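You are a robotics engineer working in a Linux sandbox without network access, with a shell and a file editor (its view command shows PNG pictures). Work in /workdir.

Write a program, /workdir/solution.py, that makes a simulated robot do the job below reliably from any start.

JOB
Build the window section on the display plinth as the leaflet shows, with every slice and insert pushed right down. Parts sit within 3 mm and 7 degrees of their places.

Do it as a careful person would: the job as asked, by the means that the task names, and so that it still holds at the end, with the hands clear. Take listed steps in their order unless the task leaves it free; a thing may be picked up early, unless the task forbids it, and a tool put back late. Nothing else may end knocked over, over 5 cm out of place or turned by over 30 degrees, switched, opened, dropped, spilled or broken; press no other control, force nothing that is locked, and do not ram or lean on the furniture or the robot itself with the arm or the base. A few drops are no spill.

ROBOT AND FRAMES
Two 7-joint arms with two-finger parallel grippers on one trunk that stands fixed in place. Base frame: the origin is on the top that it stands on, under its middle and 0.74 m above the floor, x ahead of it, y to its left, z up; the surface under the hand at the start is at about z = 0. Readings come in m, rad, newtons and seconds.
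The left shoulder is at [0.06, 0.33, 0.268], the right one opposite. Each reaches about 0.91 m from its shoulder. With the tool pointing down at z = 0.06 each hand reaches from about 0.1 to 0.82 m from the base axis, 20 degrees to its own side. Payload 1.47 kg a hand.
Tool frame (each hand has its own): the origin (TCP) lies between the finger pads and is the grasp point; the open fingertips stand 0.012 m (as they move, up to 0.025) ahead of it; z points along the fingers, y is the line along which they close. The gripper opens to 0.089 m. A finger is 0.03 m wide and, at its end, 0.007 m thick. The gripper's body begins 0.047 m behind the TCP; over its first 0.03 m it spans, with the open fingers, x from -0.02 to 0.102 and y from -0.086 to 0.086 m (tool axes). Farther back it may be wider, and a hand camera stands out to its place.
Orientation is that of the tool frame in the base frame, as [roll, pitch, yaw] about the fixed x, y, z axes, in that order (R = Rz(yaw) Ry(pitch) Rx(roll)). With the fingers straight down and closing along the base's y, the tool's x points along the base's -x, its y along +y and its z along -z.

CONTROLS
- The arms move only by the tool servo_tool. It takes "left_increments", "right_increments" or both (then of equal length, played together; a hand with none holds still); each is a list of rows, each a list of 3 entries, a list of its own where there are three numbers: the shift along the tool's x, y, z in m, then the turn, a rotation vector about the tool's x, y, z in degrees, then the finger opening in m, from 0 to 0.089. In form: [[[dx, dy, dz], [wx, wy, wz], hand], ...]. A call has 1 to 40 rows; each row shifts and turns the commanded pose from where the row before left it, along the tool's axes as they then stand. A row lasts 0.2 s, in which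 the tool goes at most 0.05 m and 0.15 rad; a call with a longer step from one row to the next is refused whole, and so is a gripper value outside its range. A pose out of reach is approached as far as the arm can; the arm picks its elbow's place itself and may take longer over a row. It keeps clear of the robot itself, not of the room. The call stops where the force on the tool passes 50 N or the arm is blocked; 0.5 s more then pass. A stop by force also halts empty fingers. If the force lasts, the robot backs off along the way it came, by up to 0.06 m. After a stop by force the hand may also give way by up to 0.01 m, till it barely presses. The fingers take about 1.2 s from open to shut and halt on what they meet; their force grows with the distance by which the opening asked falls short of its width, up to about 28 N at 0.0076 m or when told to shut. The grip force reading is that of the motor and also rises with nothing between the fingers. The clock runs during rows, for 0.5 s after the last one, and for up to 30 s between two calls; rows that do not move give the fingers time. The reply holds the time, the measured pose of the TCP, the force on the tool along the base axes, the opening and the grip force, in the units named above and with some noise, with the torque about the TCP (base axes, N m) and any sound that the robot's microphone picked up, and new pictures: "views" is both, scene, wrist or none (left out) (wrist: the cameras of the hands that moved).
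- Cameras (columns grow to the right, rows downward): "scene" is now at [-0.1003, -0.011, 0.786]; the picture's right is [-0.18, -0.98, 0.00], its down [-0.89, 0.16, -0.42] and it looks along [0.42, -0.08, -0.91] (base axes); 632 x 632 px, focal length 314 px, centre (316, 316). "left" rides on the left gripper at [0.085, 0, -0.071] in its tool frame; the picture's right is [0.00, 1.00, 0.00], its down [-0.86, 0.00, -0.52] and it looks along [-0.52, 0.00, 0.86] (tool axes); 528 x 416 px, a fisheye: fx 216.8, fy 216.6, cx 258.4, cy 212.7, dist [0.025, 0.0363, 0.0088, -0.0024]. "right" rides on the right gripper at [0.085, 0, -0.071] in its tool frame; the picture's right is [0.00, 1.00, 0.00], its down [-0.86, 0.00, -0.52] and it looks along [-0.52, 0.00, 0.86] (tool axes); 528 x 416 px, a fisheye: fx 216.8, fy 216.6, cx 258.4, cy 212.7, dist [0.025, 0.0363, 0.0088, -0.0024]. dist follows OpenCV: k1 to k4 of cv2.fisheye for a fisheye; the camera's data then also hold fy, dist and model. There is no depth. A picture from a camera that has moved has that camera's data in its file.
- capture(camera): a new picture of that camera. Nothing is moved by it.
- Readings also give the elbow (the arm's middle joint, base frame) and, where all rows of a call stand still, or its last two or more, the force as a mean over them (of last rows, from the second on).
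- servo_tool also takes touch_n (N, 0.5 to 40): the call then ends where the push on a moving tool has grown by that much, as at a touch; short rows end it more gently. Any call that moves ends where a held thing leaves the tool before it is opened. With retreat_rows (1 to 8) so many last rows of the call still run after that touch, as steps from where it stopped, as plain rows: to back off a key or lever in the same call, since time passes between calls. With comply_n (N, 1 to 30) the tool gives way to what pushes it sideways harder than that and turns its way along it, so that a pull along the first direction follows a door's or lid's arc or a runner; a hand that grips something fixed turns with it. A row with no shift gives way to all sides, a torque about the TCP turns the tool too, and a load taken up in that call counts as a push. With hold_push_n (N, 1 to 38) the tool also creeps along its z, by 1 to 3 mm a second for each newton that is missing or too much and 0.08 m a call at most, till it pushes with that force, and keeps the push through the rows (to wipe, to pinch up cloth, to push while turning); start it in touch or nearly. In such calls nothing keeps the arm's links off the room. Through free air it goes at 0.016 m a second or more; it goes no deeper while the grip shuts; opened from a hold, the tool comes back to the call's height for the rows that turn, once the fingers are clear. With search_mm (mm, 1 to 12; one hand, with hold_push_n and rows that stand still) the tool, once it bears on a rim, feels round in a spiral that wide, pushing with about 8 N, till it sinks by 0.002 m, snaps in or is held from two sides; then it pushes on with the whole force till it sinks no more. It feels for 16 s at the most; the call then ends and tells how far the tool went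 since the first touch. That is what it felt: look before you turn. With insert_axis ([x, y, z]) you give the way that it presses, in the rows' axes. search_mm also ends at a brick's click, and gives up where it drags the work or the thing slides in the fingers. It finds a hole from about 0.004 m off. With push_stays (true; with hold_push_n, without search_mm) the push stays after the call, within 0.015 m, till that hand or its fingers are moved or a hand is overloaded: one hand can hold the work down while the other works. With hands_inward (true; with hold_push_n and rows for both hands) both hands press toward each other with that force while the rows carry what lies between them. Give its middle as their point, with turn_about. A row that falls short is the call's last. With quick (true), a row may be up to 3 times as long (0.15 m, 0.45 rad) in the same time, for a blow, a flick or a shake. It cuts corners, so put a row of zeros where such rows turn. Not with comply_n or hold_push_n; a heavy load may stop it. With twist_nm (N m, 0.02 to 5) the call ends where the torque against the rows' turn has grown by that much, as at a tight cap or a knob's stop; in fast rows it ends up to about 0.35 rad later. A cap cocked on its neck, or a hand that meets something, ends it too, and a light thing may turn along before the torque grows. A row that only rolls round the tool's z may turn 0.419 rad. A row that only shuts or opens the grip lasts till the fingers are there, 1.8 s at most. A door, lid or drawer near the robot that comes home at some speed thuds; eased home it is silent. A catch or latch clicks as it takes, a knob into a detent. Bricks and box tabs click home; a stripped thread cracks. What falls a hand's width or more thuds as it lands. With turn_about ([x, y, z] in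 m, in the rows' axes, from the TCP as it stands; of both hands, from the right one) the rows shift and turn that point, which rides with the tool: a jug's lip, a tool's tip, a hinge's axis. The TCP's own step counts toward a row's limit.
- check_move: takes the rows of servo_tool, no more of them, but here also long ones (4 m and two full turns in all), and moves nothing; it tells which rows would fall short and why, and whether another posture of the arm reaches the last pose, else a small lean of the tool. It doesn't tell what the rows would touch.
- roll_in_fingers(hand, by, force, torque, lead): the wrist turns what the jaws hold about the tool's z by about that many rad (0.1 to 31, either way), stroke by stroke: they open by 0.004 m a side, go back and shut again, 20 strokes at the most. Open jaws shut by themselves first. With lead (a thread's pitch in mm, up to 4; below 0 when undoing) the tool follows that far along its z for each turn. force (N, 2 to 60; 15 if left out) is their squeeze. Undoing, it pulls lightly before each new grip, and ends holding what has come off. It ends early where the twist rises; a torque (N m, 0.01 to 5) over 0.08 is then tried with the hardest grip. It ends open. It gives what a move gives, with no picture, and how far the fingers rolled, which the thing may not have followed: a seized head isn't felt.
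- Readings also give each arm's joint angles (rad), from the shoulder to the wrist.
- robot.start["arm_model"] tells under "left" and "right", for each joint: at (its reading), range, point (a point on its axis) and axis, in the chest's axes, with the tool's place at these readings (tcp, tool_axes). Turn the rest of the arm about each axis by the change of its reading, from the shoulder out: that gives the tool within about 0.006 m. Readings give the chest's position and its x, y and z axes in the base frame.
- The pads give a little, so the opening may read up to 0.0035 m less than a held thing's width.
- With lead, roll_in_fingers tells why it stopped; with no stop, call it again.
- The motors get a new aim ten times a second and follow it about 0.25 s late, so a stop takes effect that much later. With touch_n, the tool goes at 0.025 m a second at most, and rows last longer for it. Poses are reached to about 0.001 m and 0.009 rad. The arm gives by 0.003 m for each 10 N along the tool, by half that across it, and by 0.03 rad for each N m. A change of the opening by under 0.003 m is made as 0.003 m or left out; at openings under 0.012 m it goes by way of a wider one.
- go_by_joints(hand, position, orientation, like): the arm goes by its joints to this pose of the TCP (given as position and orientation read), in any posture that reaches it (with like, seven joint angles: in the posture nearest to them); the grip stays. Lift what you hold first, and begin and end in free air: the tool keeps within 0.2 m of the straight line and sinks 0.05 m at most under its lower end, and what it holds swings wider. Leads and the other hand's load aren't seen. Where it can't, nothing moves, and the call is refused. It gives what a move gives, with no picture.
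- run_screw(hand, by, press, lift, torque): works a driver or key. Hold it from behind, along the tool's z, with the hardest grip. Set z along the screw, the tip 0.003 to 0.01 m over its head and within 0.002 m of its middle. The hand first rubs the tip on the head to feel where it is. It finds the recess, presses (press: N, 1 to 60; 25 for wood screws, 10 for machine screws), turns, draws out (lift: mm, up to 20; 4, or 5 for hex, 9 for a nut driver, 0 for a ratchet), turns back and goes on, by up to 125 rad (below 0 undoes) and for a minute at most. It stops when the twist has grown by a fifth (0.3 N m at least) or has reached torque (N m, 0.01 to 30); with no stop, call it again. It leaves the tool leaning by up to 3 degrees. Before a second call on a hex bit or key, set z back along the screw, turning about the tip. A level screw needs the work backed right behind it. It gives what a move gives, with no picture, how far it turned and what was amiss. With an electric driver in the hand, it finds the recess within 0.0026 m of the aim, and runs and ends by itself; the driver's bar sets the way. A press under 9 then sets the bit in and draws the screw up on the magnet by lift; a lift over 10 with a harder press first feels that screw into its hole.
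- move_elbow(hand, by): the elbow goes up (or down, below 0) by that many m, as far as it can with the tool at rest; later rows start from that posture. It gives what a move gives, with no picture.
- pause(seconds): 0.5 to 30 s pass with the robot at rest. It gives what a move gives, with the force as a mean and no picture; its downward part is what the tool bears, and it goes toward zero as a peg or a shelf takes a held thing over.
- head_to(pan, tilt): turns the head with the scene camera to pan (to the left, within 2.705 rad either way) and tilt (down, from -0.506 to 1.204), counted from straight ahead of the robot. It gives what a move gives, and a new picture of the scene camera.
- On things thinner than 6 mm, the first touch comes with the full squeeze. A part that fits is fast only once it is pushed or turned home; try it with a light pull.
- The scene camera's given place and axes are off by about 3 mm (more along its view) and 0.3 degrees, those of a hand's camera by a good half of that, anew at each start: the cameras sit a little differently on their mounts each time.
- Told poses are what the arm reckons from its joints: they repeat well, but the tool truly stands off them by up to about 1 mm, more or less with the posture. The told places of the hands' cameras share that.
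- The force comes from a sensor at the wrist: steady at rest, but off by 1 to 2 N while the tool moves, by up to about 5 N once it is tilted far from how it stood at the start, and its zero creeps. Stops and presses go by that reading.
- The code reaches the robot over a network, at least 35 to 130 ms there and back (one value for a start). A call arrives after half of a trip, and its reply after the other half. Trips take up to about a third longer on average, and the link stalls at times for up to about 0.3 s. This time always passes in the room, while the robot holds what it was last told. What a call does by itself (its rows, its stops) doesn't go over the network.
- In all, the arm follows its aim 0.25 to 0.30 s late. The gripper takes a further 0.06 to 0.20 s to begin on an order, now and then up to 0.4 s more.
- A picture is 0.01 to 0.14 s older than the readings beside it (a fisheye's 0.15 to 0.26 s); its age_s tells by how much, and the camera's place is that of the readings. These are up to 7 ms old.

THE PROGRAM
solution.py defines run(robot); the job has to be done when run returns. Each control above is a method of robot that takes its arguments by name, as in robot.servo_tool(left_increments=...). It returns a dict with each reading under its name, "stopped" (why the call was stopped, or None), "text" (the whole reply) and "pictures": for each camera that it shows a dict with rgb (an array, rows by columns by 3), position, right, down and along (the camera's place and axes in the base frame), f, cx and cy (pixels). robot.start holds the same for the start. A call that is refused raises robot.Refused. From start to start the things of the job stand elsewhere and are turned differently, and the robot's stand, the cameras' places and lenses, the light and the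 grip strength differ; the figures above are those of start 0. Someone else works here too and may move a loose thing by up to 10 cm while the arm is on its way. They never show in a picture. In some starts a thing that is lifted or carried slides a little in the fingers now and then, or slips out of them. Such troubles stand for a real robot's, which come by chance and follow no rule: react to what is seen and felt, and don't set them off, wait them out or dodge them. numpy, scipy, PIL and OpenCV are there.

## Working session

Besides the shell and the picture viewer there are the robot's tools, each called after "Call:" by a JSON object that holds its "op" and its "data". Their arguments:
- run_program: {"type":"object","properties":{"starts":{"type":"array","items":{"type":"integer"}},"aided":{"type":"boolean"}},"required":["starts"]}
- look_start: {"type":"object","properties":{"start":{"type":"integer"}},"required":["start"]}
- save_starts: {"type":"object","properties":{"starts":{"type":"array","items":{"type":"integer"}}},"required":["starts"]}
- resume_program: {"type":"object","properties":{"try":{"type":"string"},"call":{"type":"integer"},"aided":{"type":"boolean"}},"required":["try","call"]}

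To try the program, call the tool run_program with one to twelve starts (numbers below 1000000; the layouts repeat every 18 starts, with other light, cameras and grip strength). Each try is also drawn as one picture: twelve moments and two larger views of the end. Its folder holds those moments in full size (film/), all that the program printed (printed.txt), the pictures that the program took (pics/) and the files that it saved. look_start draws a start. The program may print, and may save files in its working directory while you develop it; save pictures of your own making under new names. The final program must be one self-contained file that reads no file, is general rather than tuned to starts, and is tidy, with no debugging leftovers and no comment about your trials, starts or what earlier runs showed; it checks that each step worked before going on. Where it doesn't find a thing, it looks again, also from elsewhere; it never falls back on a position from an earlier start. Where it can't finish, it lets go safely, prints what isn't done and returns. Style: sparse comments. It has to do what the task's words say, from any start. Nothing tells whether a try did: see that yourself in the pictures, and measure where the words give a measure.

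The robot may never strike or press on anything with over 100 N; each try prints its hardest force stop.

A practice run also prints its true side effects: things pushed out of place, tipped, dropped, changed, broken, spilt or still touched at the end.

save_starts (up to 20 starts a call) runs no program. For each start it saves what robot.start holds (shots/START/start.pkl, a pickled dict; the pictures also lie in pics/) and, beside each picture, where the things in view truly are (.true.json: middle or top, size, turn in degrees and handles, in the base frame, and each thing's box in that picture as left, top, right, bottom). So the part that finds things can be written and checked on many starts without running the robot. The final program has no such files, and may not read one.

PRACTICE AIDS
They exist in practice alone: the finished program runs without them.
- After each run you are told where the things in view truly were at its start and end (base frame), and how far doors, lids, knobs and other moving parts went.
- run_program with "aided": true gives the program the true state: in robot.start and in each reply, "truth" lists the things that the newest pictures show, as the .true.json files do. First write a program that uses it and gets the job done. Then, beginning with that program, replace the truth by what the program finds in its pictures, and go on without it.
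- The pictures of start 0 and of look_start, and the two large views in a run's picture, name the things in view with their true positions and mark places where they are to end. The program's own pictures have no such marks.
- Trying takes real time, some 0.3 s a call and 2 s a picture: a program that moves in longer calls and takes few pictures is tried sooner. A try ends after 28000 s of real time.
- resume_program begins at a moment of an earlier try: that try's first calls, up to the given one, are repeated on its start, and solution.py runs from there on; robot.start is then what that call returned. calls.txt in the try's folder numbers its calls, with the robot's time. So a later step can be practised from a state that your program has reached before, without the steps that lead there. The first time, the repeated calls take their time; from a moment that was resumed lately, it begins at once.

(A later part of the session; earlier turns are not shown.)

```bash
cd /workdir/dev; ls; wc -l core.py parts.py vision.py arm.py plan.py job.py; cat mk.sh
```

```text
J.py
T.py
arm.py
base.py
bundle.py
core.py
e1.py
e2.py
e3.py
e4.py
e5.py
ed.py
ex1.py
ex2.py
ex3.py
ex4.py
ex5.py
ex6.py
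ex7.py
ex8.py
ex9.py
harness.py
job.py
job0.py
job1.py
mk.sh
mk1.sh
mkeps.py
mkhand.py
old1
old2
old3
parts.py
plan.py
show.py
t1.py
t10.py
t11.py
t12.py
t13.py
t14.py
t15.py
t16.py
t17.py
t18.py
t19.py
t2.py
t20.py
t21.py
t22.py
t23.py
t24.py
t25.py
t26.py
t27.py
t3.py
t30.py
t31.py
t32.py
t33.py
t34.py
t35.py
t36.py
t37.py
t38.py
t39.py
t4.py
t5.py
t6.py
t7.py
t8.py
t9.py
tmp.py
vision.py
vt.py
  322 core.py
   95 parts.py
  245 vision.py
  206 arm.py
  148 plan.py
  590 job.py
 1606 total
cd /workdir/dev
if [ "$1" = final ]; then cat core.py parts.py vision.py arm.py plan.py job.py > ../solution.py
else cat core.py parts.py vision.py arm.py plan.py job.py harness.py | sed "s/^#OPTS/OPT.update($1)/" > ../solution.py; fi
python3 -c "exec(open('../solution.py').read())"
```

```bash
cd /workdir/dev; cat core.py parts.py
```

```text
import collections
import contextlib
import copy
import functools
import itertools
import math

import cv2
import numpy as np
from numpy.linalg import inv
from scipy import ndimage, signal
from scipy.spatial.transform import Rotation

MM = 1e-3
DEG = math.pi / 180
EX, EY, EZ = np.eye(3)


# ---------------------------------------------------------------- poses

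def rot(vec):
    return Rotation.from_rotvec(np.asarray(vec, float)).as_matrix()


def rotvec(R):
    return Rotation.from_matrix(R).as_rotvec()


def pose(p=(0, 0, 0), R=None):
    T = np.eye(4)
    T[:3, 3] = p
    if R is not None:
        T[:3, :3] = R
    return T


def flat(x, y, yaw=0.0, z=0.0):
    return pose((x, y, z), rot(EZ * yaw))


def apply(T, P):
    return np.asarray(P, float) @ T[:3, :3].T + T[:3, 3]


def shifted(T, d):
    return pose(T[:3, 3] + d, T[:3, :3])


def raised(T, by):
    return shifted(T, EZ * by)


def yaw_of(T):
    return math.atan2(T[1, 0], T[0, 0])


def wrap(a, period=2 * math.pi):
    return (a + period / 2) % period - period / 2


def unit(v):
    return v / (np.linalg.norm(v, axis=-1, keepdims=True) + 1e-12)


def corners(box):
    return np.array([[x, y, z] for x in box[:, 0] for y in box[:, 1] for z in box[:, 2]])


def grid(lo, hi, cell, z=0.0):
    X, Y = np.meshgrid(np.arange(lo[0], hi[0], cell), np.arange(lo[1], hi[1], cell))
    return np.stack([X, Y, np.full_like(X, z)], -1)


def rectangle(x0, x1, y0, y1):
    return [(x0, y0), (x1, y0), (x1, y1), (x0, y1)]


# ---------------------------------------------------------------- shapes (sizes in mm)

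OUTLINE, RIM, HOLE, CREASE = range(4)


class Shape:
    """Edges to match in pictures and boxes that fill the thing, in its own frame (origin under its middle)."""

    def __init__(self, height, colour, turns=1):
        self.height, self.colour, self.turns = height * MM, colour, turns
        self.edges, self.boxes, self.mark = [], [], None

    def box(self, x0, x1, y0, y1, z0=0, z1=None):
        z1 = self.height / MM if z1 is None else z1
        self.boxes.append(np.array([[x0, y0, z0], [x1, y1, z1]]) * MM)
        return self

    def rim(self, polygon, kind=RIM, skip=(), foot=False):
        """Anticlockwise border of the bright top face, and with foot that of the opposite face too."""
        for z, normal in [(self.height / MM, EZ), (0, -EZ)][:1 + foot]:
            P = np.array([(x, y, z) for x, y in polygon]) * MM
            for i, (a, b) in enumerate(zip(P, np.roll(P, -1, 0))):
                if i not in skip:
                    self.edges.append((a, b, normal, unit(np.cross(b - a, EZ)) * (-1 if kind == HOLE else 1), kind))
        return self

    def loft(self, rings, skip=(), top=True):
        """Outline edges of the solid through anticlockwise rings, given as (polygon, z) from the foot up."""
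        L = [np.array([(x, y, z) for x, y in polygon]) * MM for polygon, z in rings]
        n = len(L[0])
        N = [unit(np.cross(np.roll(a, -1, 0) - a, b - a)) for a, b in zip(L, L[1:])]
        faces = [np.tile(-EZ, (n, 1))] + N + [np.tile(EZ, (n, 1))]
        for k, ring in enumerate(L):
            for i in range(n):
                if (top or k < len(N)) and (k > 0 or i not in skip):
                    self.edges.append((ring[i], ring[(i + 1) % n], faces[k][i], faces[k + 1][i], OUTLINE))
                if k < len(N) and np.cross(N[k][i - 1], N[k][i])[2] > 0 and i not in skip and (i - 1) % n not in skip:
                    self.edges.append((ring[i], L[k + 1][i], N[k][i - 1], N[k][i], OUTLINE))
        return self

    def strip(self, a, b, z0=0, z1=None):
        """The borders of a band that runs up a side between two points, given in anticlockwise order."""
        a, b = np.array([(*a, z0), (*b, z0)]) * MM
        up, along = EZ * (self.height if z1 is None else (z1 - z0) * MM), unit(b - a)
        borders = [(a, a + up, -along), (b, b + up, along), (a, b, -EZ), (a + up, b + up, EZ)]
        for start, end, outward in borders[:3 if z1 is None else 4]:
            self.edges.append((start, end, np.cross(along, EZ), outward, CREASE))
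        return self

    def marked(self, colour, x0, x1, y0, y1, z0, z1):
        """Name the box by whose colour it is sought when it has tumbled, if that isn't its first box."""
        self.mark = colour, np.array([[x0, y0, z0], [x1, y1, z1]]) * MM
        return self

    def sample(self, spacing=1.5 * MM, margin=0.8 * MM):
        rows = []
        for edge, (a, b, n1, n2, kind) in enumerate(self.edges):
            length = np.linalg.norm(b - a)
            t = (b - a) / length
            n = max(1, int((length - 2 * margin) / spacing))
            for s in margin + (np.arange(n) + 0.5) / n * (length - 2 * margin):
                rows.append([*(a + t * s), *t, *n1, *n2, kind, edge])
        rows = np.array(rows)
        self.points, self.tangent, self.n1, self.n2 = (rows[:, 3 * i:3 * i + 3] for i in range(4))
        self.kind, self.edge = rows[:, 12:].T.astype(int)
        return self

    def shaded(self):
        """The same with no face taken for bright, as in the shade of the fingers."""
        shape = copy.copy(self)
        shape.kind = np.where(self.kind == RIM, CREASE, self.kind)
        return shape

    def middle(self, T):
        return apply(T, (0, 0, self.height / 2))

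    def upended(self, T):
        return T @ pose((0, 0, self.height), rot(EX * math.pi))


# ---------------------------------------------------------------- pictures

MAT = np.array([-0.08, -0.07])
GAMMA = 2.2


def chroma(rgb):
    r, g, b = np.moveaxis(np.log(rgb + 6.0), -1, 0)
    return r - g, b - g


def likeness(rgb, colour):
    """How much each pixel has the named colour, from 0 to 1; white and steel are greys lighter than the deck."""
    r, b = chroma(rgb)
    if colour == 'red':
        m = (r - np.maximum(b, 0) - 0.3) / 0.26
    elif colour == 'yellow':
        m = np.min([(-b - 2.7 * r) / 0.15, (-b - 0.2) / 0.12, (r + 0.06) / 0.06], 0)
    elif colour == 'green':
        m = (-np.maximum(r, b) - 0.13) / 0.08
    elif colour == 'blue':
        m = (b - r - 0.3) / 0.3
    elif colour == 'wood':
        m = np.minimum(r - 0.06, -b - 0.14) / 0.1
    elif colour == 'pink':
        m = np.minimum(r - 0.14, b + 0.05) / 0.06
    else:
        m = np.min([(r + b - MAT.sum() - 0.02) / 0.08, (0.18 - np.hypot(r, b)) / 0.05,
                    (rgb[..., 1] / np.median(rgb[..., 1]) - 0.7) / 0.25], 0)
    return np.clip(m, 0, 1)


class Camera:
    """What has been learnt of a camera: how it truly sits on its mount, and its colour cast."""

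    def __init__(self):
        self.mount, self.gain = np.eye(4), None


class View:
    def __init__(self, picture, camera, hand=None):
        self.camera, self.blockers = camera, [hand] if hand else []
        axes = Rotation.from_matrix(np.column_stack([picture[k] for k in ('right', 'down', 'along')])).as_matrix()
        self.told = pose(picture['position'], axes)
        self.focal = np.array([picture['f'], picture.get('fy', picture['f'])])
        self.centre = np.array([picture['cx'], picture['cy']])
        self.dist = picture.get('dist')
        self.rgb = picture['rgb'].astype(np.float32)
        self.valid = np.pad(np.ones(np.subtract(self.rgb.shape[:2], 8), np.float32), 4)
        if hand:
            down, right = np.indices(self.valid.shape) - self.centre[::-1, None, None]
            self.valid *= (np.hypot(right, down) < 255) & (down < 132)
        if camera.gain is None:
            camera.gain = self.balance()
        self.rgb *= camera.gain
        self.light = self.rgb ** GAMMA

    @property
    def T(self):
        return self.told @ self.camera.mount

    def balance(self):
        """Gains that give the bench's mat its usual colour."""
        uv = self.project(grid((0.1, -0.55), (0.6, 0.5), 5 * MM).reshape(-1, 3))
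        uv = uv[self.read(self.clear, uv)[:, 0] > 0.99]
        seen = np.column_stack(chroma(self.read(cv2.GaussianBlur(self.rgb, (0, 0), 1.5), uv)))
        mat = np.median(seen, 0)
        for _ in range(3):
            mat = np.median(seen[np.argsort(np.linalg.norm(seen - mat, axis=1))[:len(seen) // 2]], 0)
        return np.exp(np.insert(MAT - mat, 1, 0)).astype(np.float32)

    def project(self, P):
        c = apply(inv(self.T), P)
        if self.dist is None:
            return c[..., :2] / np.maximum(c[..., 2:], 1e-3) * self.focal + self.centre
        r = np.hypot(c[..., 0], c[..., 1]) + 1e-12
        a = np.minimum(np.arctan2(r, c[..., 2]), 1.5)
        k, s = self.dist, a * a
        a = a * (1 + s * (k[0] + s * (k[1] + s * (k[2] + s * k[3]))))
        return c[..., :2] * (a / r)[..., None] * self.focal + self.centre

    def sees(self, P):
        """The share of the points that are in the picture and not behind the hand."""
        return self.read(self.clear, self.project(P)).mean()

    def clear(self):
        """The pixels that show the room and not the hand."""
        mask = self.valid.copy()
        for T, boxes in self.blockers:
            for box in boxes:
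                hull = cv2.convexHull(self.project(apply(T, corners(box))).round().astype(np.int32))
                cv2.fillConvexPoly(mask, hull, 0.0)
        return cv2.erode(mask, np.ones((5, 5)))

    @staticmethod
    def read(image, uv):
        return np.stack([ndimage.map_coordinates(c, [uv[..., 1], uv[..., 0]], order=1)
                         for c in np.moveaxis(np.atleast_3d(image), -1, 0)], -1)


def hidden(P, eye, T, boxes, grow):
    """Whether the boxes of a thing at T stand between the points and the eye."""
    Ti = inv(T)
    o = apply(Ti, P)
    d = apply(Ti, eye) - o
    d[np.abs(d) < 1e-9] = 1e-9
    out = np.zeros(len(P), bool)
    for lo, hi in boxes:
        a, b = (lo - grow - o) / d, (hi + grow - o) / d
        near, far = np.minimum(a, b).max(1), np.maximum(a, b).min(1)
        out |= (near < far) & (far > 0.01) & (near < 1)
    return out


def measure(view, shape, T, reach, blockers=()):
    """For each visible model point: its say, its place, px per m of shift, px to the edge seen, how clear that is,
    and whether it is on the outline. The points of one edge err together, so they share their say."""
    R, eye = T[:3, :3], view.T[:3, 3]
    P = apply(T, shape.points)
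    n1, n2 = shape.n1 @ R.T, shape.n2 @ R.T
    ray = unit(eye - P)
    f1, f2 = (n1 * ray).sum(1), (n2 * ray).sum(1)
    rim = shape.kind != OUTLINE
    bright = (shape.kind == HOLE) | (shape.kind == RIM) & (n1[:, 2] > 0.4)
    keep = np.where(rim, f1 > 0.1, f1 * f2 < 0)
    keep &= rim | ~hidden(P, eye, T, shape.boxes, -1.3 * MM)
    for Tb, boxes in [*view.blockers, *blockers]:
        keep &= ~hidden(P, eye, Tb, boxes, 0.5 * MM)
    uv = view.project(P)
    keep &= view.read(view.valid, uv)[:, 0] > 0.99
    index = np.flatnonzero(keep)
    P, uv, rim, bright = P[index], uv[index], rim[index], bright[index]
    J = np.stack([view.project(P + 1e-5 * e) - uv for e in np.eye(3)], -1) / 1e-5
    t = unit(np.einsum('nij,nj->ni', J, shape.tangent[index] @ R.T))
    n = t[:, ::-1] * [1, -1]
    outward = np.where(rim[:, None], n2[index], n1[index] + n2[index])
    n *= np.sign(np.einsum('ni,nij,nj->n', n, J, outward))[:, None]
    g = np.einsum('ni,nij->nj', n, J)

    s = np.arange(-math.ceil(reach) - 3, math.ceil(reach) + 3.1, 0.5)
    line = uv[:, None] + n[:, None] * s[:, None]
    light = sum(view.read(view.light, line + t[:, None] * k) for k in (-1, 0, 1)) / 3
    profile = light ** (1 / GAMMA)

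    def steepness(values):
        slope = ndimage.gaussian_filter1d(values, 1.0, axis=1, order=1) * 2
        return np.where(bright[:, None], np.maximum(-slope.mean(2), 0), np.sqrt((slope ** 2).mean(2)))

    strength, true = steepness(profile), steepness(light)
    score = strength / (strength + 12)
    if shape.colour not in ('white', 'steel'):
        like = likeness(profile, shape.colour)
        inner, outer = np.roll(like, 3, 1), np.roll(like, -3, 1)
        plain = 0.0 if shape.colour == 'red' or reach > 5 else 0.55
        score = score * (plain + (1 - plain) * np.where(rim[:, None], inner, np.clip(inner - outer, -1, 1)))
    peak = (strength >= np.roll(strength, 1, 1)) & (strength > np.roll(strength, -1, 1)) & (np.abs(s) <= reach)
    score = np.where(peak & (strength > 2.5), score, 0)
    best = np.clip(np.argmax(score * np.exp(-0.7 * (s / reach) ** 2), 1), 3, len(s) - 4)
    rows = np.arange(len(P))
    at = best - 2 + np.argmax([true[rows, best + k] for k in range(-2, 3)], 0)
    a, b, c = (true[rows, at + k] for k in (-1, 0, 1))
    d = s[at] + 0.25 * np.clip((a - c) / np.minimum(a - 2 * b + c, -1e-6), -1, 1)
    edge = shape.edge[index]
    return 1 / (1 + 0.1 * np.bincount(edge)[edge]), P, g, d, score[rows, best], ~rim


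# ---------------------------------------------------------------- the things of the job

def profile(height, outer, holes, boxes, gaskets=()):
    shape = Shape(height, 'white').rim(outer, foot=True).loft([(outer, 0), (outer, height)], skip=gaskets, top=False)
    for hole in holes:
        shape.rim(hole, HOLE, foot=True)
    for box in boxes:
        shape.box(*box)
    return shape.sample()


def bar(width, depth, height, colour, bevel, wall=None):
    def ring(k):
        return rectangle(k - width / 2, width / 2 - k, k - depth / 2, depth / 2 - k)

    shape = Shape(height, colour, turns=4 if width == depth else 2)
    shape.loft([(ring(bevel), 0), (ring(0), 3), (ring(0), height - 3), (ring(bevel), height)])
    if wall:
        shape.rim(ring(wall), HOLE, foot=True)
    return shape.box(-width / 2, width / 2, -depth / 2, depth / 2).sample()


def glazing_unit():
    outer = rectangle(-35, 35, -14, 14)
    shape = Shape(75, 'white').rim(rectangle(-35, 35, 10, 14)).rim(rectangle(-35, 35, -14, -10))
    shape.rim(rectangle(-30, -22, -10, 10), skip=(0, 2), foot=True).loft([(outer, 0), (outer, 75)], top=False)
    shape.strip((-35, 10), (-35, -10)).strip((-22, -10), (-22, 10))
    for y, way in [(10, -1), (-10, 1)]:
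        shape.strip(*[(-30, y), (-22, y)][::way]).strip(*[(-2, 1.4 * y), (24, 1.4 * y)][::way], 26.5, 48.5)
    return shape.box(-35, 35, -14, 14).marked('pink', -2, 24, 13, 15, 26.5, 48.5).sample()


def plinth_pegs():
    shape = Shape(30, 'red')
    for x0, x1, y0, y1 in [(-103.25, -82.25, -35, -9), (-74.25, -27.25, -3, 9.5), (-12.2, 28.8, -17, -6.5),
                           (36.6, 44.8, -67.45, -52.05), (77, 107.75, -42.45, -23.5)]:
        foot, top = rectangle(x0, x1, y0, y1), rectangle(x0 + 2.5, x1 - 2.5, y0 + 2.5, y1 - 2.5)
        shape.loft([(foot, 18), (foot, 26.2), (top, 30)]).rim(top).box(x0, x1, y0, y1, 18, 27)
    return shape.box(109.5, 115.5, -47, -19, 18, 31).sample()


SHAPES = {
    'cill': profile(
        40, [(-11.5, -64.5), (16.5, -64.5), (16.5, 5.5), (10.5, 5.5), (-0.6, 61.3), (-2.6, 64.5), (-16.4, 64.5),
             (-16.4, 60.4), (-11.5, 59.5)],
        [rectangle(-8.5, 13.5, -61.5, -45.5), rectangle(-8.5, 13.5, -43, -16), rectangle(-8.5, 13.5, -13.5, 2.5),
         [(-8.5, 5.5), (7.5, 5.5), (3, 28.5), (-8.5, 28.5)], [(-8.5, 31), (2.4, 31), (-2.8, 57.5), (-8.5, 57.5)]],
        [(-11.5, 16.5, -64.5, 5.5), (-11.5, 8, 5.5, 33), (-11.5, 2.5, 33, 64.5), (-16.5, -11.5, 59.5, 64.5)],
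    ).marked('white', -11.5, 12.5, -64.5, 64.5, 0, 40),
    'frame': profile(
        50, [(-37, -35), (17, -35), (17, 21), (37, 21), (37, 27), (29, 35), (-37, 35)],
        [rectangle(-34, 14, 18.5, 32), rectangle(-34, -20.5, -16, 16), rectangle(-18, 14, -16, 16),
         rectangle(-34, 14, -32, -18.5), [(17, 24), (34, 24), (34, 26), (28, 32), (17, 32)]],
        [(-37, 17, -35, 35), (17, 35, 21, 33)], gaskets=(2,)),
    'sash': profile(
        60, [(-39, -34), (23, -34), (23, 20), (43, 20), (43, 25), (34, 34), (-25, 34), (-25, -22), (-43, -22),
             (-43, -30)],
        [rectangle(-22, 20, 19.5, 31), rectangle(-22, 20, -16, 17), rectangle(-22, 20, -31, -18.5),
         rectangle(-39.4, -25, -31, -25), [(23, 23), (40, 23), (40, 24), (33, 31), (23, 31)]],
        [(-25, 23, -34, 34), (23, 41, 20, 32), (-42, -25, -34, -22)], gaskets=(2, 7)),
    'square steel': bar(31, 31, 74, 'steel', 1.2, wall=1.8),
    'wide steel': bar(41, 32, 84, 'steel', 1.2, wall=1.8),
    'yellow foam': bar(47, 12, 70, 'yellow', 1.4),
    'green foam': bar(41, 11.5, 80, 'green', 1.4),
    'glazing': glazing_unit(),
    'bridge': bar(5, 28, 94, 'blue', 1.5),
    'bead': profile(90, [(-10, -11.2), (5, -11.2), (10, -2.2), (10, 11.2), (-10, 11.2)],
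                    [rectangle(-7, 2.1, -8.2, 8.2)], [(-10, 10, -11.2, 11.2)]).strip((9.7, 12), (3.2, 12)).sample(),
    'plinth': plinth_pegs(),
    'holder': bar(124, 62, 22, 'wood', 0.1),
    'leaflet': Shape(0, 'white').rim(rectangle(-210, 210, 0, 300)).box(-210, 210, 0, 300, -100, 0).sample(8 * MM),
}
DECK, SLOT = 18 * MM, 5 * MM
SLAB = [np.array([[-x, -y, 0], [x, y, z]]) * MM for x, y, z in [(125, 90, 18), (88, 107, 12), (141, 63, 12)]]
# The plinth is fixed to the bench, so the bench's top and the wall behind it are given in the plinth's frame.
TOP, WALL = np.array([[-0.64, -0.4, 0], [0.64, 0.42, 0]]), np.array([[-1, 0.45, 0], [1, 0.6, 1]])
SLOPE = pose(R=rot(EX * 62 * DEG))
SLOTS = {'yellow foam': flat(-42 * MM, 0, 90 * DEG, SLOT), 'green foam': flat(0, 0, 90 * DEG, SLOT),
         'bridge': flat(40 * MM, 0, 0, SLOT)}

# The leaflet's steps in order: what locates the part, and its place on that (mm).
SEATS = {
    'cill': ('plinth', -95.25, 7.5),
    'frame': ('plinth', -40.75, -22.0),
    'sash': ('plinth', 9.3, -37.0),
    'square steel': ('frame', -2.0, 0.0),
    'wide steel': ('sash', -1.0, 0.5),
    'yellow foam': ('frame', -10.0, -25.25),
    'green foam': ('sash', -1.0, -24.75),
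    'glazing': ('plinth', 74.0, -33.0),
    'bridge': ('plinth', 35.7, -33.0),
    'bead': ('plinth', 43.15, -59.75),
}
```

```bash
cd /workdir/dev; cat arm.py plan.py
```

```text
# ---------------------------------------------------------------- the arms

DOWN = np.diag([-1.0, 1.0, -1.0])
WIDEST = 0.089
USUAL_JOINTS = [0.35, -0.8, -0.7, 2.3, -0.55, 1.5, -1.7]
BODY = [np.array(b) for b in ([[-0.022, -0.086, -0.08], [0.022, 0.086, -0.05]],
                              [[-0.022, -0.036, -0.11], [0.104, 0.036, -0.047]],
                              [[-0.05, -0.05, -0.3], [0.05, 0.05, -0.08]])]


def tool_at(p, yaw=0.0, lean=0.0):
    """The tool pointing down; a positive lean lowers the camera's side."""
    return pose(p, rot(EZ * yaw) @ rot(-EY * lean) @ DOWN)


def heading(T):
    return math.atan2(-T[0, 1], T[1, 1])


def tip_ahead(gap):
    """The fingers swing on 55 mm links, so their tips advance as they close."""
    return math.sqrt(0.055 ** 2 - (gap / 2 - 0.009) ** 2) - 0.030


def finger_boxes(gap):
    tip, y = tip_ahead(gap), gap / 2
    boxes = []
    for x, y0, y1, z0, z1 in [(0.015, y, y + 0.008, tip - 0.032, tip), (0.016, y, y + 0.02, tip - 0.048, tip - 0.032),
                              (0.02, y, y + 0.042, -0.08, tip - 0.048)]:
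        boxes += [np.array([[-x, y0, z0], [x, y1, z1]]), np.array([[-x, -y1, z0], [x, -y0, z1]])]
    return boxes


def hand_boxes(gap):
    return finger_boxes(gap) + BODY


def solids(things):
    """Middles, axes and half sizes of the boxes of things given as (pose, boxes)."""
    rows = [(apply(T, box.mean(0)), T[:3, :3].T, (box[1] - box[0]) / 2) for T, boxes in things for box in boxes]
    return [np.array(column) for column in zip(*rows)]


def clearance(first, second):
    """A lower bound on the distance between two sets of solids, below zero where they overlap."""
    (a, A, ha), (b, B, hb) = first, second
    A, B = np.broadcast_arrays(A[:, None], B[None])
    across = np.cross(A[:, :, :, None], B[:, :, None]).reshape(len(a), len(b), 9, 3)
    axes = unit(np.concatenate([A, B, across + 1e-6 * EZ], 2))
    apart = np.abs(np.einsum('ijkx,ijx->ijk', axes, b[None] - a[:, None]))
    apart -= np.einsum('ijkn,in->ijk', np.abs(axes @ A.swapaxes(2, 3)), ha)
    apart -= np.einsum('ijkn,jn->ijk', np.abs(axes @ B.swapaxes(2, 3)), hb)
    return float(apart.max(2).min())


def legs(start, stops, shift, turn, ease=False):
    """Poses along stops given as (pose, unwrapped heading), at most shift and turn apart."""
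    out = []
    for (A, a), (B, b) in zip([start, *stops], stops):
        Sa, Sb = rot(-EZ * a) @ A[:3, :3], rot(-EZ * b) @ B[:3, :3]
        swing, d = rotvec(Sa.T @ Sb), B[:3, 3] - A[:3, 3]
        n = max(1, math.ceil(np.linalg.norm(d) / shift), math.ceil((abs(b - a) + np.linalg.norm(swing)) / turn))
        steps = np.array([0.5] + [1.0] * (n - 1) + [0.5]) if ease and n > 1 else np.ones(n)
        for s in np.cumsum(steps) / steps.sum():
            out.append(pose(A[:3, 3] + d * s, rot(EZ * (a + (b - a) * s)) @ Sa @ rot(swing * s)))
    return out


class Arm:
    """One arm; aim is its commanded pose and turn the unwrapped heading of that."""

    def __init__(self, robot, side, state):
        self.robot, self.side, self.state = robot, side, state
        self.sign = 1 if side == 'left' else -1
        self.camera, self.plinth, self.zero = Camera(), None, np.zeros(6)
        self.opening = self.gap
        self.aim = self.T
        self.turn = heading(self.aim)

    def reading(self, name):
        return self.state[f'{self.side}_{name}']

    @property
    def T(self):
        return pose(self.reading('position'), Rotation.from_euler('xyz', self.reading('orientation')).as_matrix())

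    @property
    def gap(self):
        return self.reading('finger_gap')

    @property
    def wrench(self):
        return np.r_[self.reading('contact_force'), self.reading('torque')] - self.zero

    def tare(self):
        self.send([self.aim] * 3)
        self.zero += self.wrench

    def near(self, T):
        return T, self.turn + wrap(heading(T) - self.turn)

    def rows(self, poses):
        rows = []
        for A, B in zip([self.aim, *poses], poses):
            step = inv(A) @ B
            rows.append([step[:3, 3].tolist(), (rotvec(step[:3, :3]) / DEG).tolist(), float(self.opening)])
        return {f'{self.side}_increments': rows}

    def reaches(self, stops):
        poses = legs((self.aim, self.turn), stops, 0.12, 0.6)
        if len(poses) > 40:
            poses = legs((self.aim, self.turn), stops, 0.5, 1.5)
        try:
            return 'short' not in self.robot.check_move(**self.rows(poses))['text']
        except self.robot.Refused:
            return False

    def send(self, poses, **options):
        """Play the poses; tells whether the tool got there unhindered."""
        try:
            self.state.update(self.robot.servo_tool(**self.rows(poses), **{'views': 'none', **options}))
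        except self.robot.Refused:
            return False
        passed = min(range(len(poses)), key=lambda k: np.linalg.norm((poses[k] - self.T) @ [0.1, 0, 0, 1]))
        give = (5 + 0.8 * np.linalg.norm(self.wrench[:3])) * MM
        arrived = not self.state['stopped'] and np.linalg.norm(self.T[:3, 3] - poses[-1][:3, 3]) < give
        for T in poses if arrived else poses[:passed + 1]:
            self.turn += wrap(heading(T) - self.turn)
        self.aim = poses[-1]
        if not arrived:
            self.aim, self.turn = self.near(self.T)
        return arrived

    def follow(self, stops, speed=1.0, **options):
        poses = legs((self.aim, self.turn), stops, 0.045 * speed, 0.14 * min(1.0, 1.3 * speed), ease=True)
        return all(self.send(poses[k:k + 40], **options) for k in range(0, len(poses), 40))

    def move(self, T, speed=1.0, **options):
        return self.follow([self.near(T)], speed, **options)

    def settle(self, T, speed=0.5):
        """Move to T in free air and take out what is left of the error, down to the arm's own steps."""
        for _ in range(3):
            if not self.move(T, speed):
                return False
            shift, twist = self.T[:3, 3] - T[:3, 3], rotvec(self.T[:3, :3] @ T[:3, :3].T)
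            shift, twist = shift * (np.abs(shift) > 0.65 * MM), twist * (np.abs(twist) > 0.4 * DEG)
            if not shift.any() and not twist.any():
                break
            self.aim = pose(T[:3, 3] + shift, rot(twist) @ T[:3, :3])
        return True

    def creep(self, goal):
        """Step down to goal, steering against the arm's give and yielding to side forces.

        Yields the height left, the force and the torque after each step."""
        slack, force, stride = np.zeros(2), np.zeros(3), 3 * MM
        for _ in range(70):
            step = goal[:3, 3] - self.T[:3, 3]
            if step[2] > -0.5 * MM:
                break
            if force[2] > 2:
                slack = np.clip(slack + 0.5 * (force[:2] * 0.25 * MM - step[:2] - slack), -2.5 * MM, 2.5 * MM)
                step[:2] = 0.8 * (step[:2] + slack) + force[:2] * 0.12 * MM
            else:
                step[:2] = (step[:2] + slack) * (np.abs(step[:2] + slack) > 0.55 * MM)
            step[2] = np.clip(step[2], -stride, -1 * MM)
            end = shifted(self.aim, step)
            if not self.send([shifted(self.aim, step / 2)] + [end] * 3):
                break
            before, (force, torque) = force, np.split(self.wrench, 2)
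            stride = 4.5 * MM if force[2] > 8 and abs(force[2] - before[2]) < 1.5 else 2.5 * MM
            yield self.T[2, 3] - goal[2, 3], force, torque

    def relax(self):
        """Take the load off by letting the aim come to where the tool is."""
        self.move(self.T, 0.1)

    def rise(self, by):
        T = raised(self.aim, by)
        any(self.move(T, 0.3) for _ in range(3))

    def grip(self, opening):
        self.opening = float(np.clip(opening, 0, WIDEST))
        self.send([self.aim])

    def look(self):
        self.send([self.aim], views='wrist')
        return View(self.state['pictures'][self.side], self.camera, (self.T, finger_boxes(self.gap)))

    def home(self):
        """Take the parking place in the usual posture, from which the wrist can turn either way."""
        self.move(raised(self.aim, max(0, 0.36 - self.aim[2, 3])))
        T = tool_at((0.30, self.sign * 0.52, 0.36), self.sign * math.pi / 2)
        angles = Rotation.from_matrix(T[:3, :3]).as_euler('xyz').tolist()
        for _ in range(2):
            try:
                self.state.update(self.robot.go_by_joints(hand=self.side, position=T[:3, 3].tolist(),
                                                          orientation=angles, like=USUAL_JOINTS))
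                break
            except self.robot.Refused:
                self.move(pose(T[:3, 3], self.aim[:3, :3]))
        self.aim = self.T
        self.turn = heading(self.aim)


# ---------------------------------------------------------------- planning

# Where the fingers take each part: pad middle x, y, closing direction (degrees), width, depth of the tips, opening.
GRIPS = {
    'cill': [(2.5, -13, 0, 28, 22, 20), (2.5, -42, 0, 28, 22, 20)],
    'frame': [(-10, 0, 90, 70, 22, 62), (-10, -4, 0, 54, 22, 46), (0, 24, 0, 74, 22, 66)],
    'sash': [(4, 0, 90, 68, 22, 60), (-1, -1, 0, 48, 22, 40), (9, 22, 0, 68, 22, 60), (-10, -26, 0, 66, 22, 58)],
    'square steel': [(0, 0, 90, 31, 20, 0), (0, 0, 0, 31, 20, 0)],
    'wide steel': [(0, 0, 90, 32, 20, 0), (0, 0, 0, 41, 20, 0)],
    'yellow foam': [(0, 0, 90, 12, 20, 0), (0, 0, 0, 47, 20, 32)],
    'green foam': [(0, 0, 90, 11.5, 19, 0), (0, 0, 0, 41, 20, 26)],
    'glazing': [(-3, 0, 90, 28, 22, 25), (0, 0, 0, 70, 22, 67)],
    'bridge': [(0, 0, 0, 5, 16, 0), (0, 0, 90, 28, 12, 0)],
    'bead': [(0, -6, 0, 20, 16, 12), (-2, 0.5, 90, 23, 20, 15)],
}
# The sides on which a part stands firm and can be taken again, where that isn't all four.
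SIDES = {'cill': [-EY], 'frame': [-EX, EY], 'sash': [EY, -EY], 'bridge': [EY, -EY]}
BENCH = (np.eye(4), [np.array([[-1, -1, -0.1], [1, 1, 0]])])
POSTS = [(flat(x, y, k * math.pi / 4), [np.array([[-r, -0.42 * r, 0], [r, 0.42 * r, top]])]) for k in range(4)
         for x, y, r, top in [(0, 0, 0.045, 0.9), (0.06, 0.33, 0.06, 0.35), (0.06, -0.33, 0.06, 0.35)]]
POST_SOLIDS = solids(POSTS)


def heights(T, boxes):
    z = [apply(T, corners(box))[:, 2] for box in boxes]
    return np.min(z), np.max(z)


def upright(T):
    return T[2, 2] > math.cos(12 * DEG)


def posture(arm, T):
    """T with its heading wound into the wrist's range, and how awkward it is for the arm."""
    wrist = (T[:3, 3] - 0.247 * T[:3, 2])[:2]
    own, other = wrist - (0.06, arm.sign * 0.33), wrist - (0.06, -arm.sign * 0.33)
    middle = arm.sign * 2.85 + 0.7 * math.atan2(own[1], own[0])
    off = wrap(heading(T) - middle)
    tight = [0.2 - np.hypot(*own), np.hypot(*own) - 0.6, 0.13 - np.hypot(*wrist), 0.3 - np.hypot(*other)]
    lean = np.interp(math.atan2(-T[2, 0], -T[2, 2]) / DEG, [-70, -60, -45, -30, -15, 0, 15, 30, 50, 60],
                     [99, 2.5, 1.3, 0.7, 0.3, 0, 0.7, 2.0, 2.5, 99])
    cost = (off / math.pi) ** 6 + 25 * sum(max(0, t) for t in tight) + lean + 8 * T[2, 1] ** 2
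    return (T, middle + off), cost


def routes(start, goal, room, cruise, load=()):
    """Clear ways from start to goal, both (pose, heading), over the things on the bench; a load is kept low."""
    def body(T):
        return [(T, hand_boxes(0.06))] + [(T @ held, boxes) for held, boxes in load]

    def above(T, turn, level):
        return raised(T, max(0, level - min(heights(*thing)[0] for thing in body(T)))), turn

    def clear(T, margin):
        if load and clearance(solids(body(T)[1:]), POST_SOLIDS) < 0:
            return False
        return clearance(solids(body(T)), room) > margin

    def cramped(T):
        x, y = (T[:3, 3] - 0.247 * T[:3, 2])[:2]
        return min(np.hypot(x - 0.06, abs(y) - 0.33), np.hypot(T[0, 3] - 0.06, abs(T[1, 3]) - 0.33), x + 0.08) < 0.2

    def way(level, detour):
        ends = [above(*start, level), above(*goal, level)]
        bends = [(pose((detour[0], T[1, 3], T[2, 3] + detour[1]), T[:3, :3]), turn) for T, turn in ends if detour]
        return [ends[0], *bends, ends[1]]

    a, b = way(cruise, None)
    detours = [None, (0.32, 0), (0.26, 0), (0.26, 0.12)]
    if np.hypot(*(a[0] - b[0])[:2, 3]) + 0.1 * abs(a[1] - b[1]) > 0.13 and any(map(cramped, legs(a, [b], 0.04, 0.4))):
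        detours = detours[1:] + detours[:1]
    levels = [(level, 18 * MM) for level in (0.052, 0.08, 0.1) if load] + [(cruise, 6 * MM)]
    for detour in detours:
        for level, margin in levels:
            stops = way(level, detour)
            if all(clear(T, margin) for T in [stops[0][0], *legs(stops[0], stops[1:], 0.02, 0.2)]):
                yield [*stops, goal]
                break


def faces(name):
    """Each grip with how poor it is, and a frame on the face that the hand comes from: z outward, y across the pads."""
    height = SHAPES[name].height
    for rank, (x, y, direction, *size) in enumerate(GRIPS[name]):
        top, poor = flat(x * MM, y * MM, (direction - 90) * DEG, height), 0.3 * rank + (rank > 1)
        yield top, size, poor
        if SHAPES[name].turns == 1:
            yield top @ pose((0, 0, -height), rot(EY * math.pi)), size, poor
    if name == 'cill':
        for x, outward in [(16.5, EX), (-11.5, -EX)]:
            axes = np.column_stack([np.cross(EZ, outward), EZ, outward])
            yield pose((x * MM, -8 * MM, height / 2), axes), (40, 10, 32), 0


def laid(shape, side):
    """The shape's pose on the bench with that side down."""
    T = pose(R=rot(np.cross(EZ, side) * math.pi / 2))
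    return shifted(T, -shape.middle(T) * (1, 1, 0) - EZ * heights(T, shape.boxes)[0])


class Grasp:
    """A way to hold the part that is at T: G is the tool's pose in the part's frame."""

    def __init__(self, shape, T, face, size, flip, lean):
        self.shape, self.start = shape, T
        self.width, depth, self.opening = np.multiply(size, MM)
        self.thin = self.width < 13 * MM
        self.wide = min(WIDEST, self.width + (11 if self.thin else 16) * MM)
        G = tool_at((0, 0, 0), flip * DEG, lean * DEG) @ pose((0, 0, 0.01 - tip_ahead(self.width)))
        depth += (8 if upright(T) else 24) * MM * abs(math.sin(lean * DEG))
        self.G = face @ raised(G, -depth - heights(G, finger_boxes(self.width))[0])

    def room(self, T, others):
        return min(clearance(solids([(T @ self.G, hand_boxes(gap))]), others) for gap in (self.width, self.wide))

    def back_off(self, others):
        """Hold the part higher up, as far as the bench and its neighbours demand; tells how far."""
        for lift in np.arange(0, 25, 0.5) * MM:
            if self.room(raised(self.start, lift), others) > 1.2 * MM:
                self.G = inv(self.start) @ raised(self.start @ self.G, lift)
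                return lift
        return None

    def holds(self):
        """Whether the pads meet the part and nothing else of the hand does."""
        part, tip = solids([(np.eye(4), self.shape.boxes)]), tip_ahead(self.width)
        pad = np.array([[-0.015, -0.05, tip - 0.03], [0.015, 0.05, tip]])
        body, pads = (clearance(solids([(self.G, boxes)]), part) for boxes in (BODY, [pad]))
        return body > 3 * MM and pads < -2.5 * MM and self.frees(self.start, self.wide)

    def frees(self, T, gap):
        """Whether the hand, so far open, can go straight up from the part at T."""
        sweep = solids([(raised(T @ self.G, lift), hand_boxes(gap)) for lift in np.arange(0, 0.1, 0.012)])
        return clearance(sweep, solids([(T, self.shape.boxes)])) > 0

    def over(self, T):
        """The tool's pose with the whole hand clear above the part at T."""
        top, tips = heights(T, self.shape.boxes)[1], heights(T @ self.G, hand_boxes(self.wide))[0]
        return raised(T @ self.G, top + 0.015 - tips)

    def short(self, T, others):
        """How far above T the part has to be let go for the fingers to stay clear."""
        for lift in np.arange(0, 36) * MM:
            if clearance(solids([(raised(T @ self.G, lift), hand_boxes(self.width + 4 * MM))]), others) > 1 * MM:
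                return lift
        return None
```

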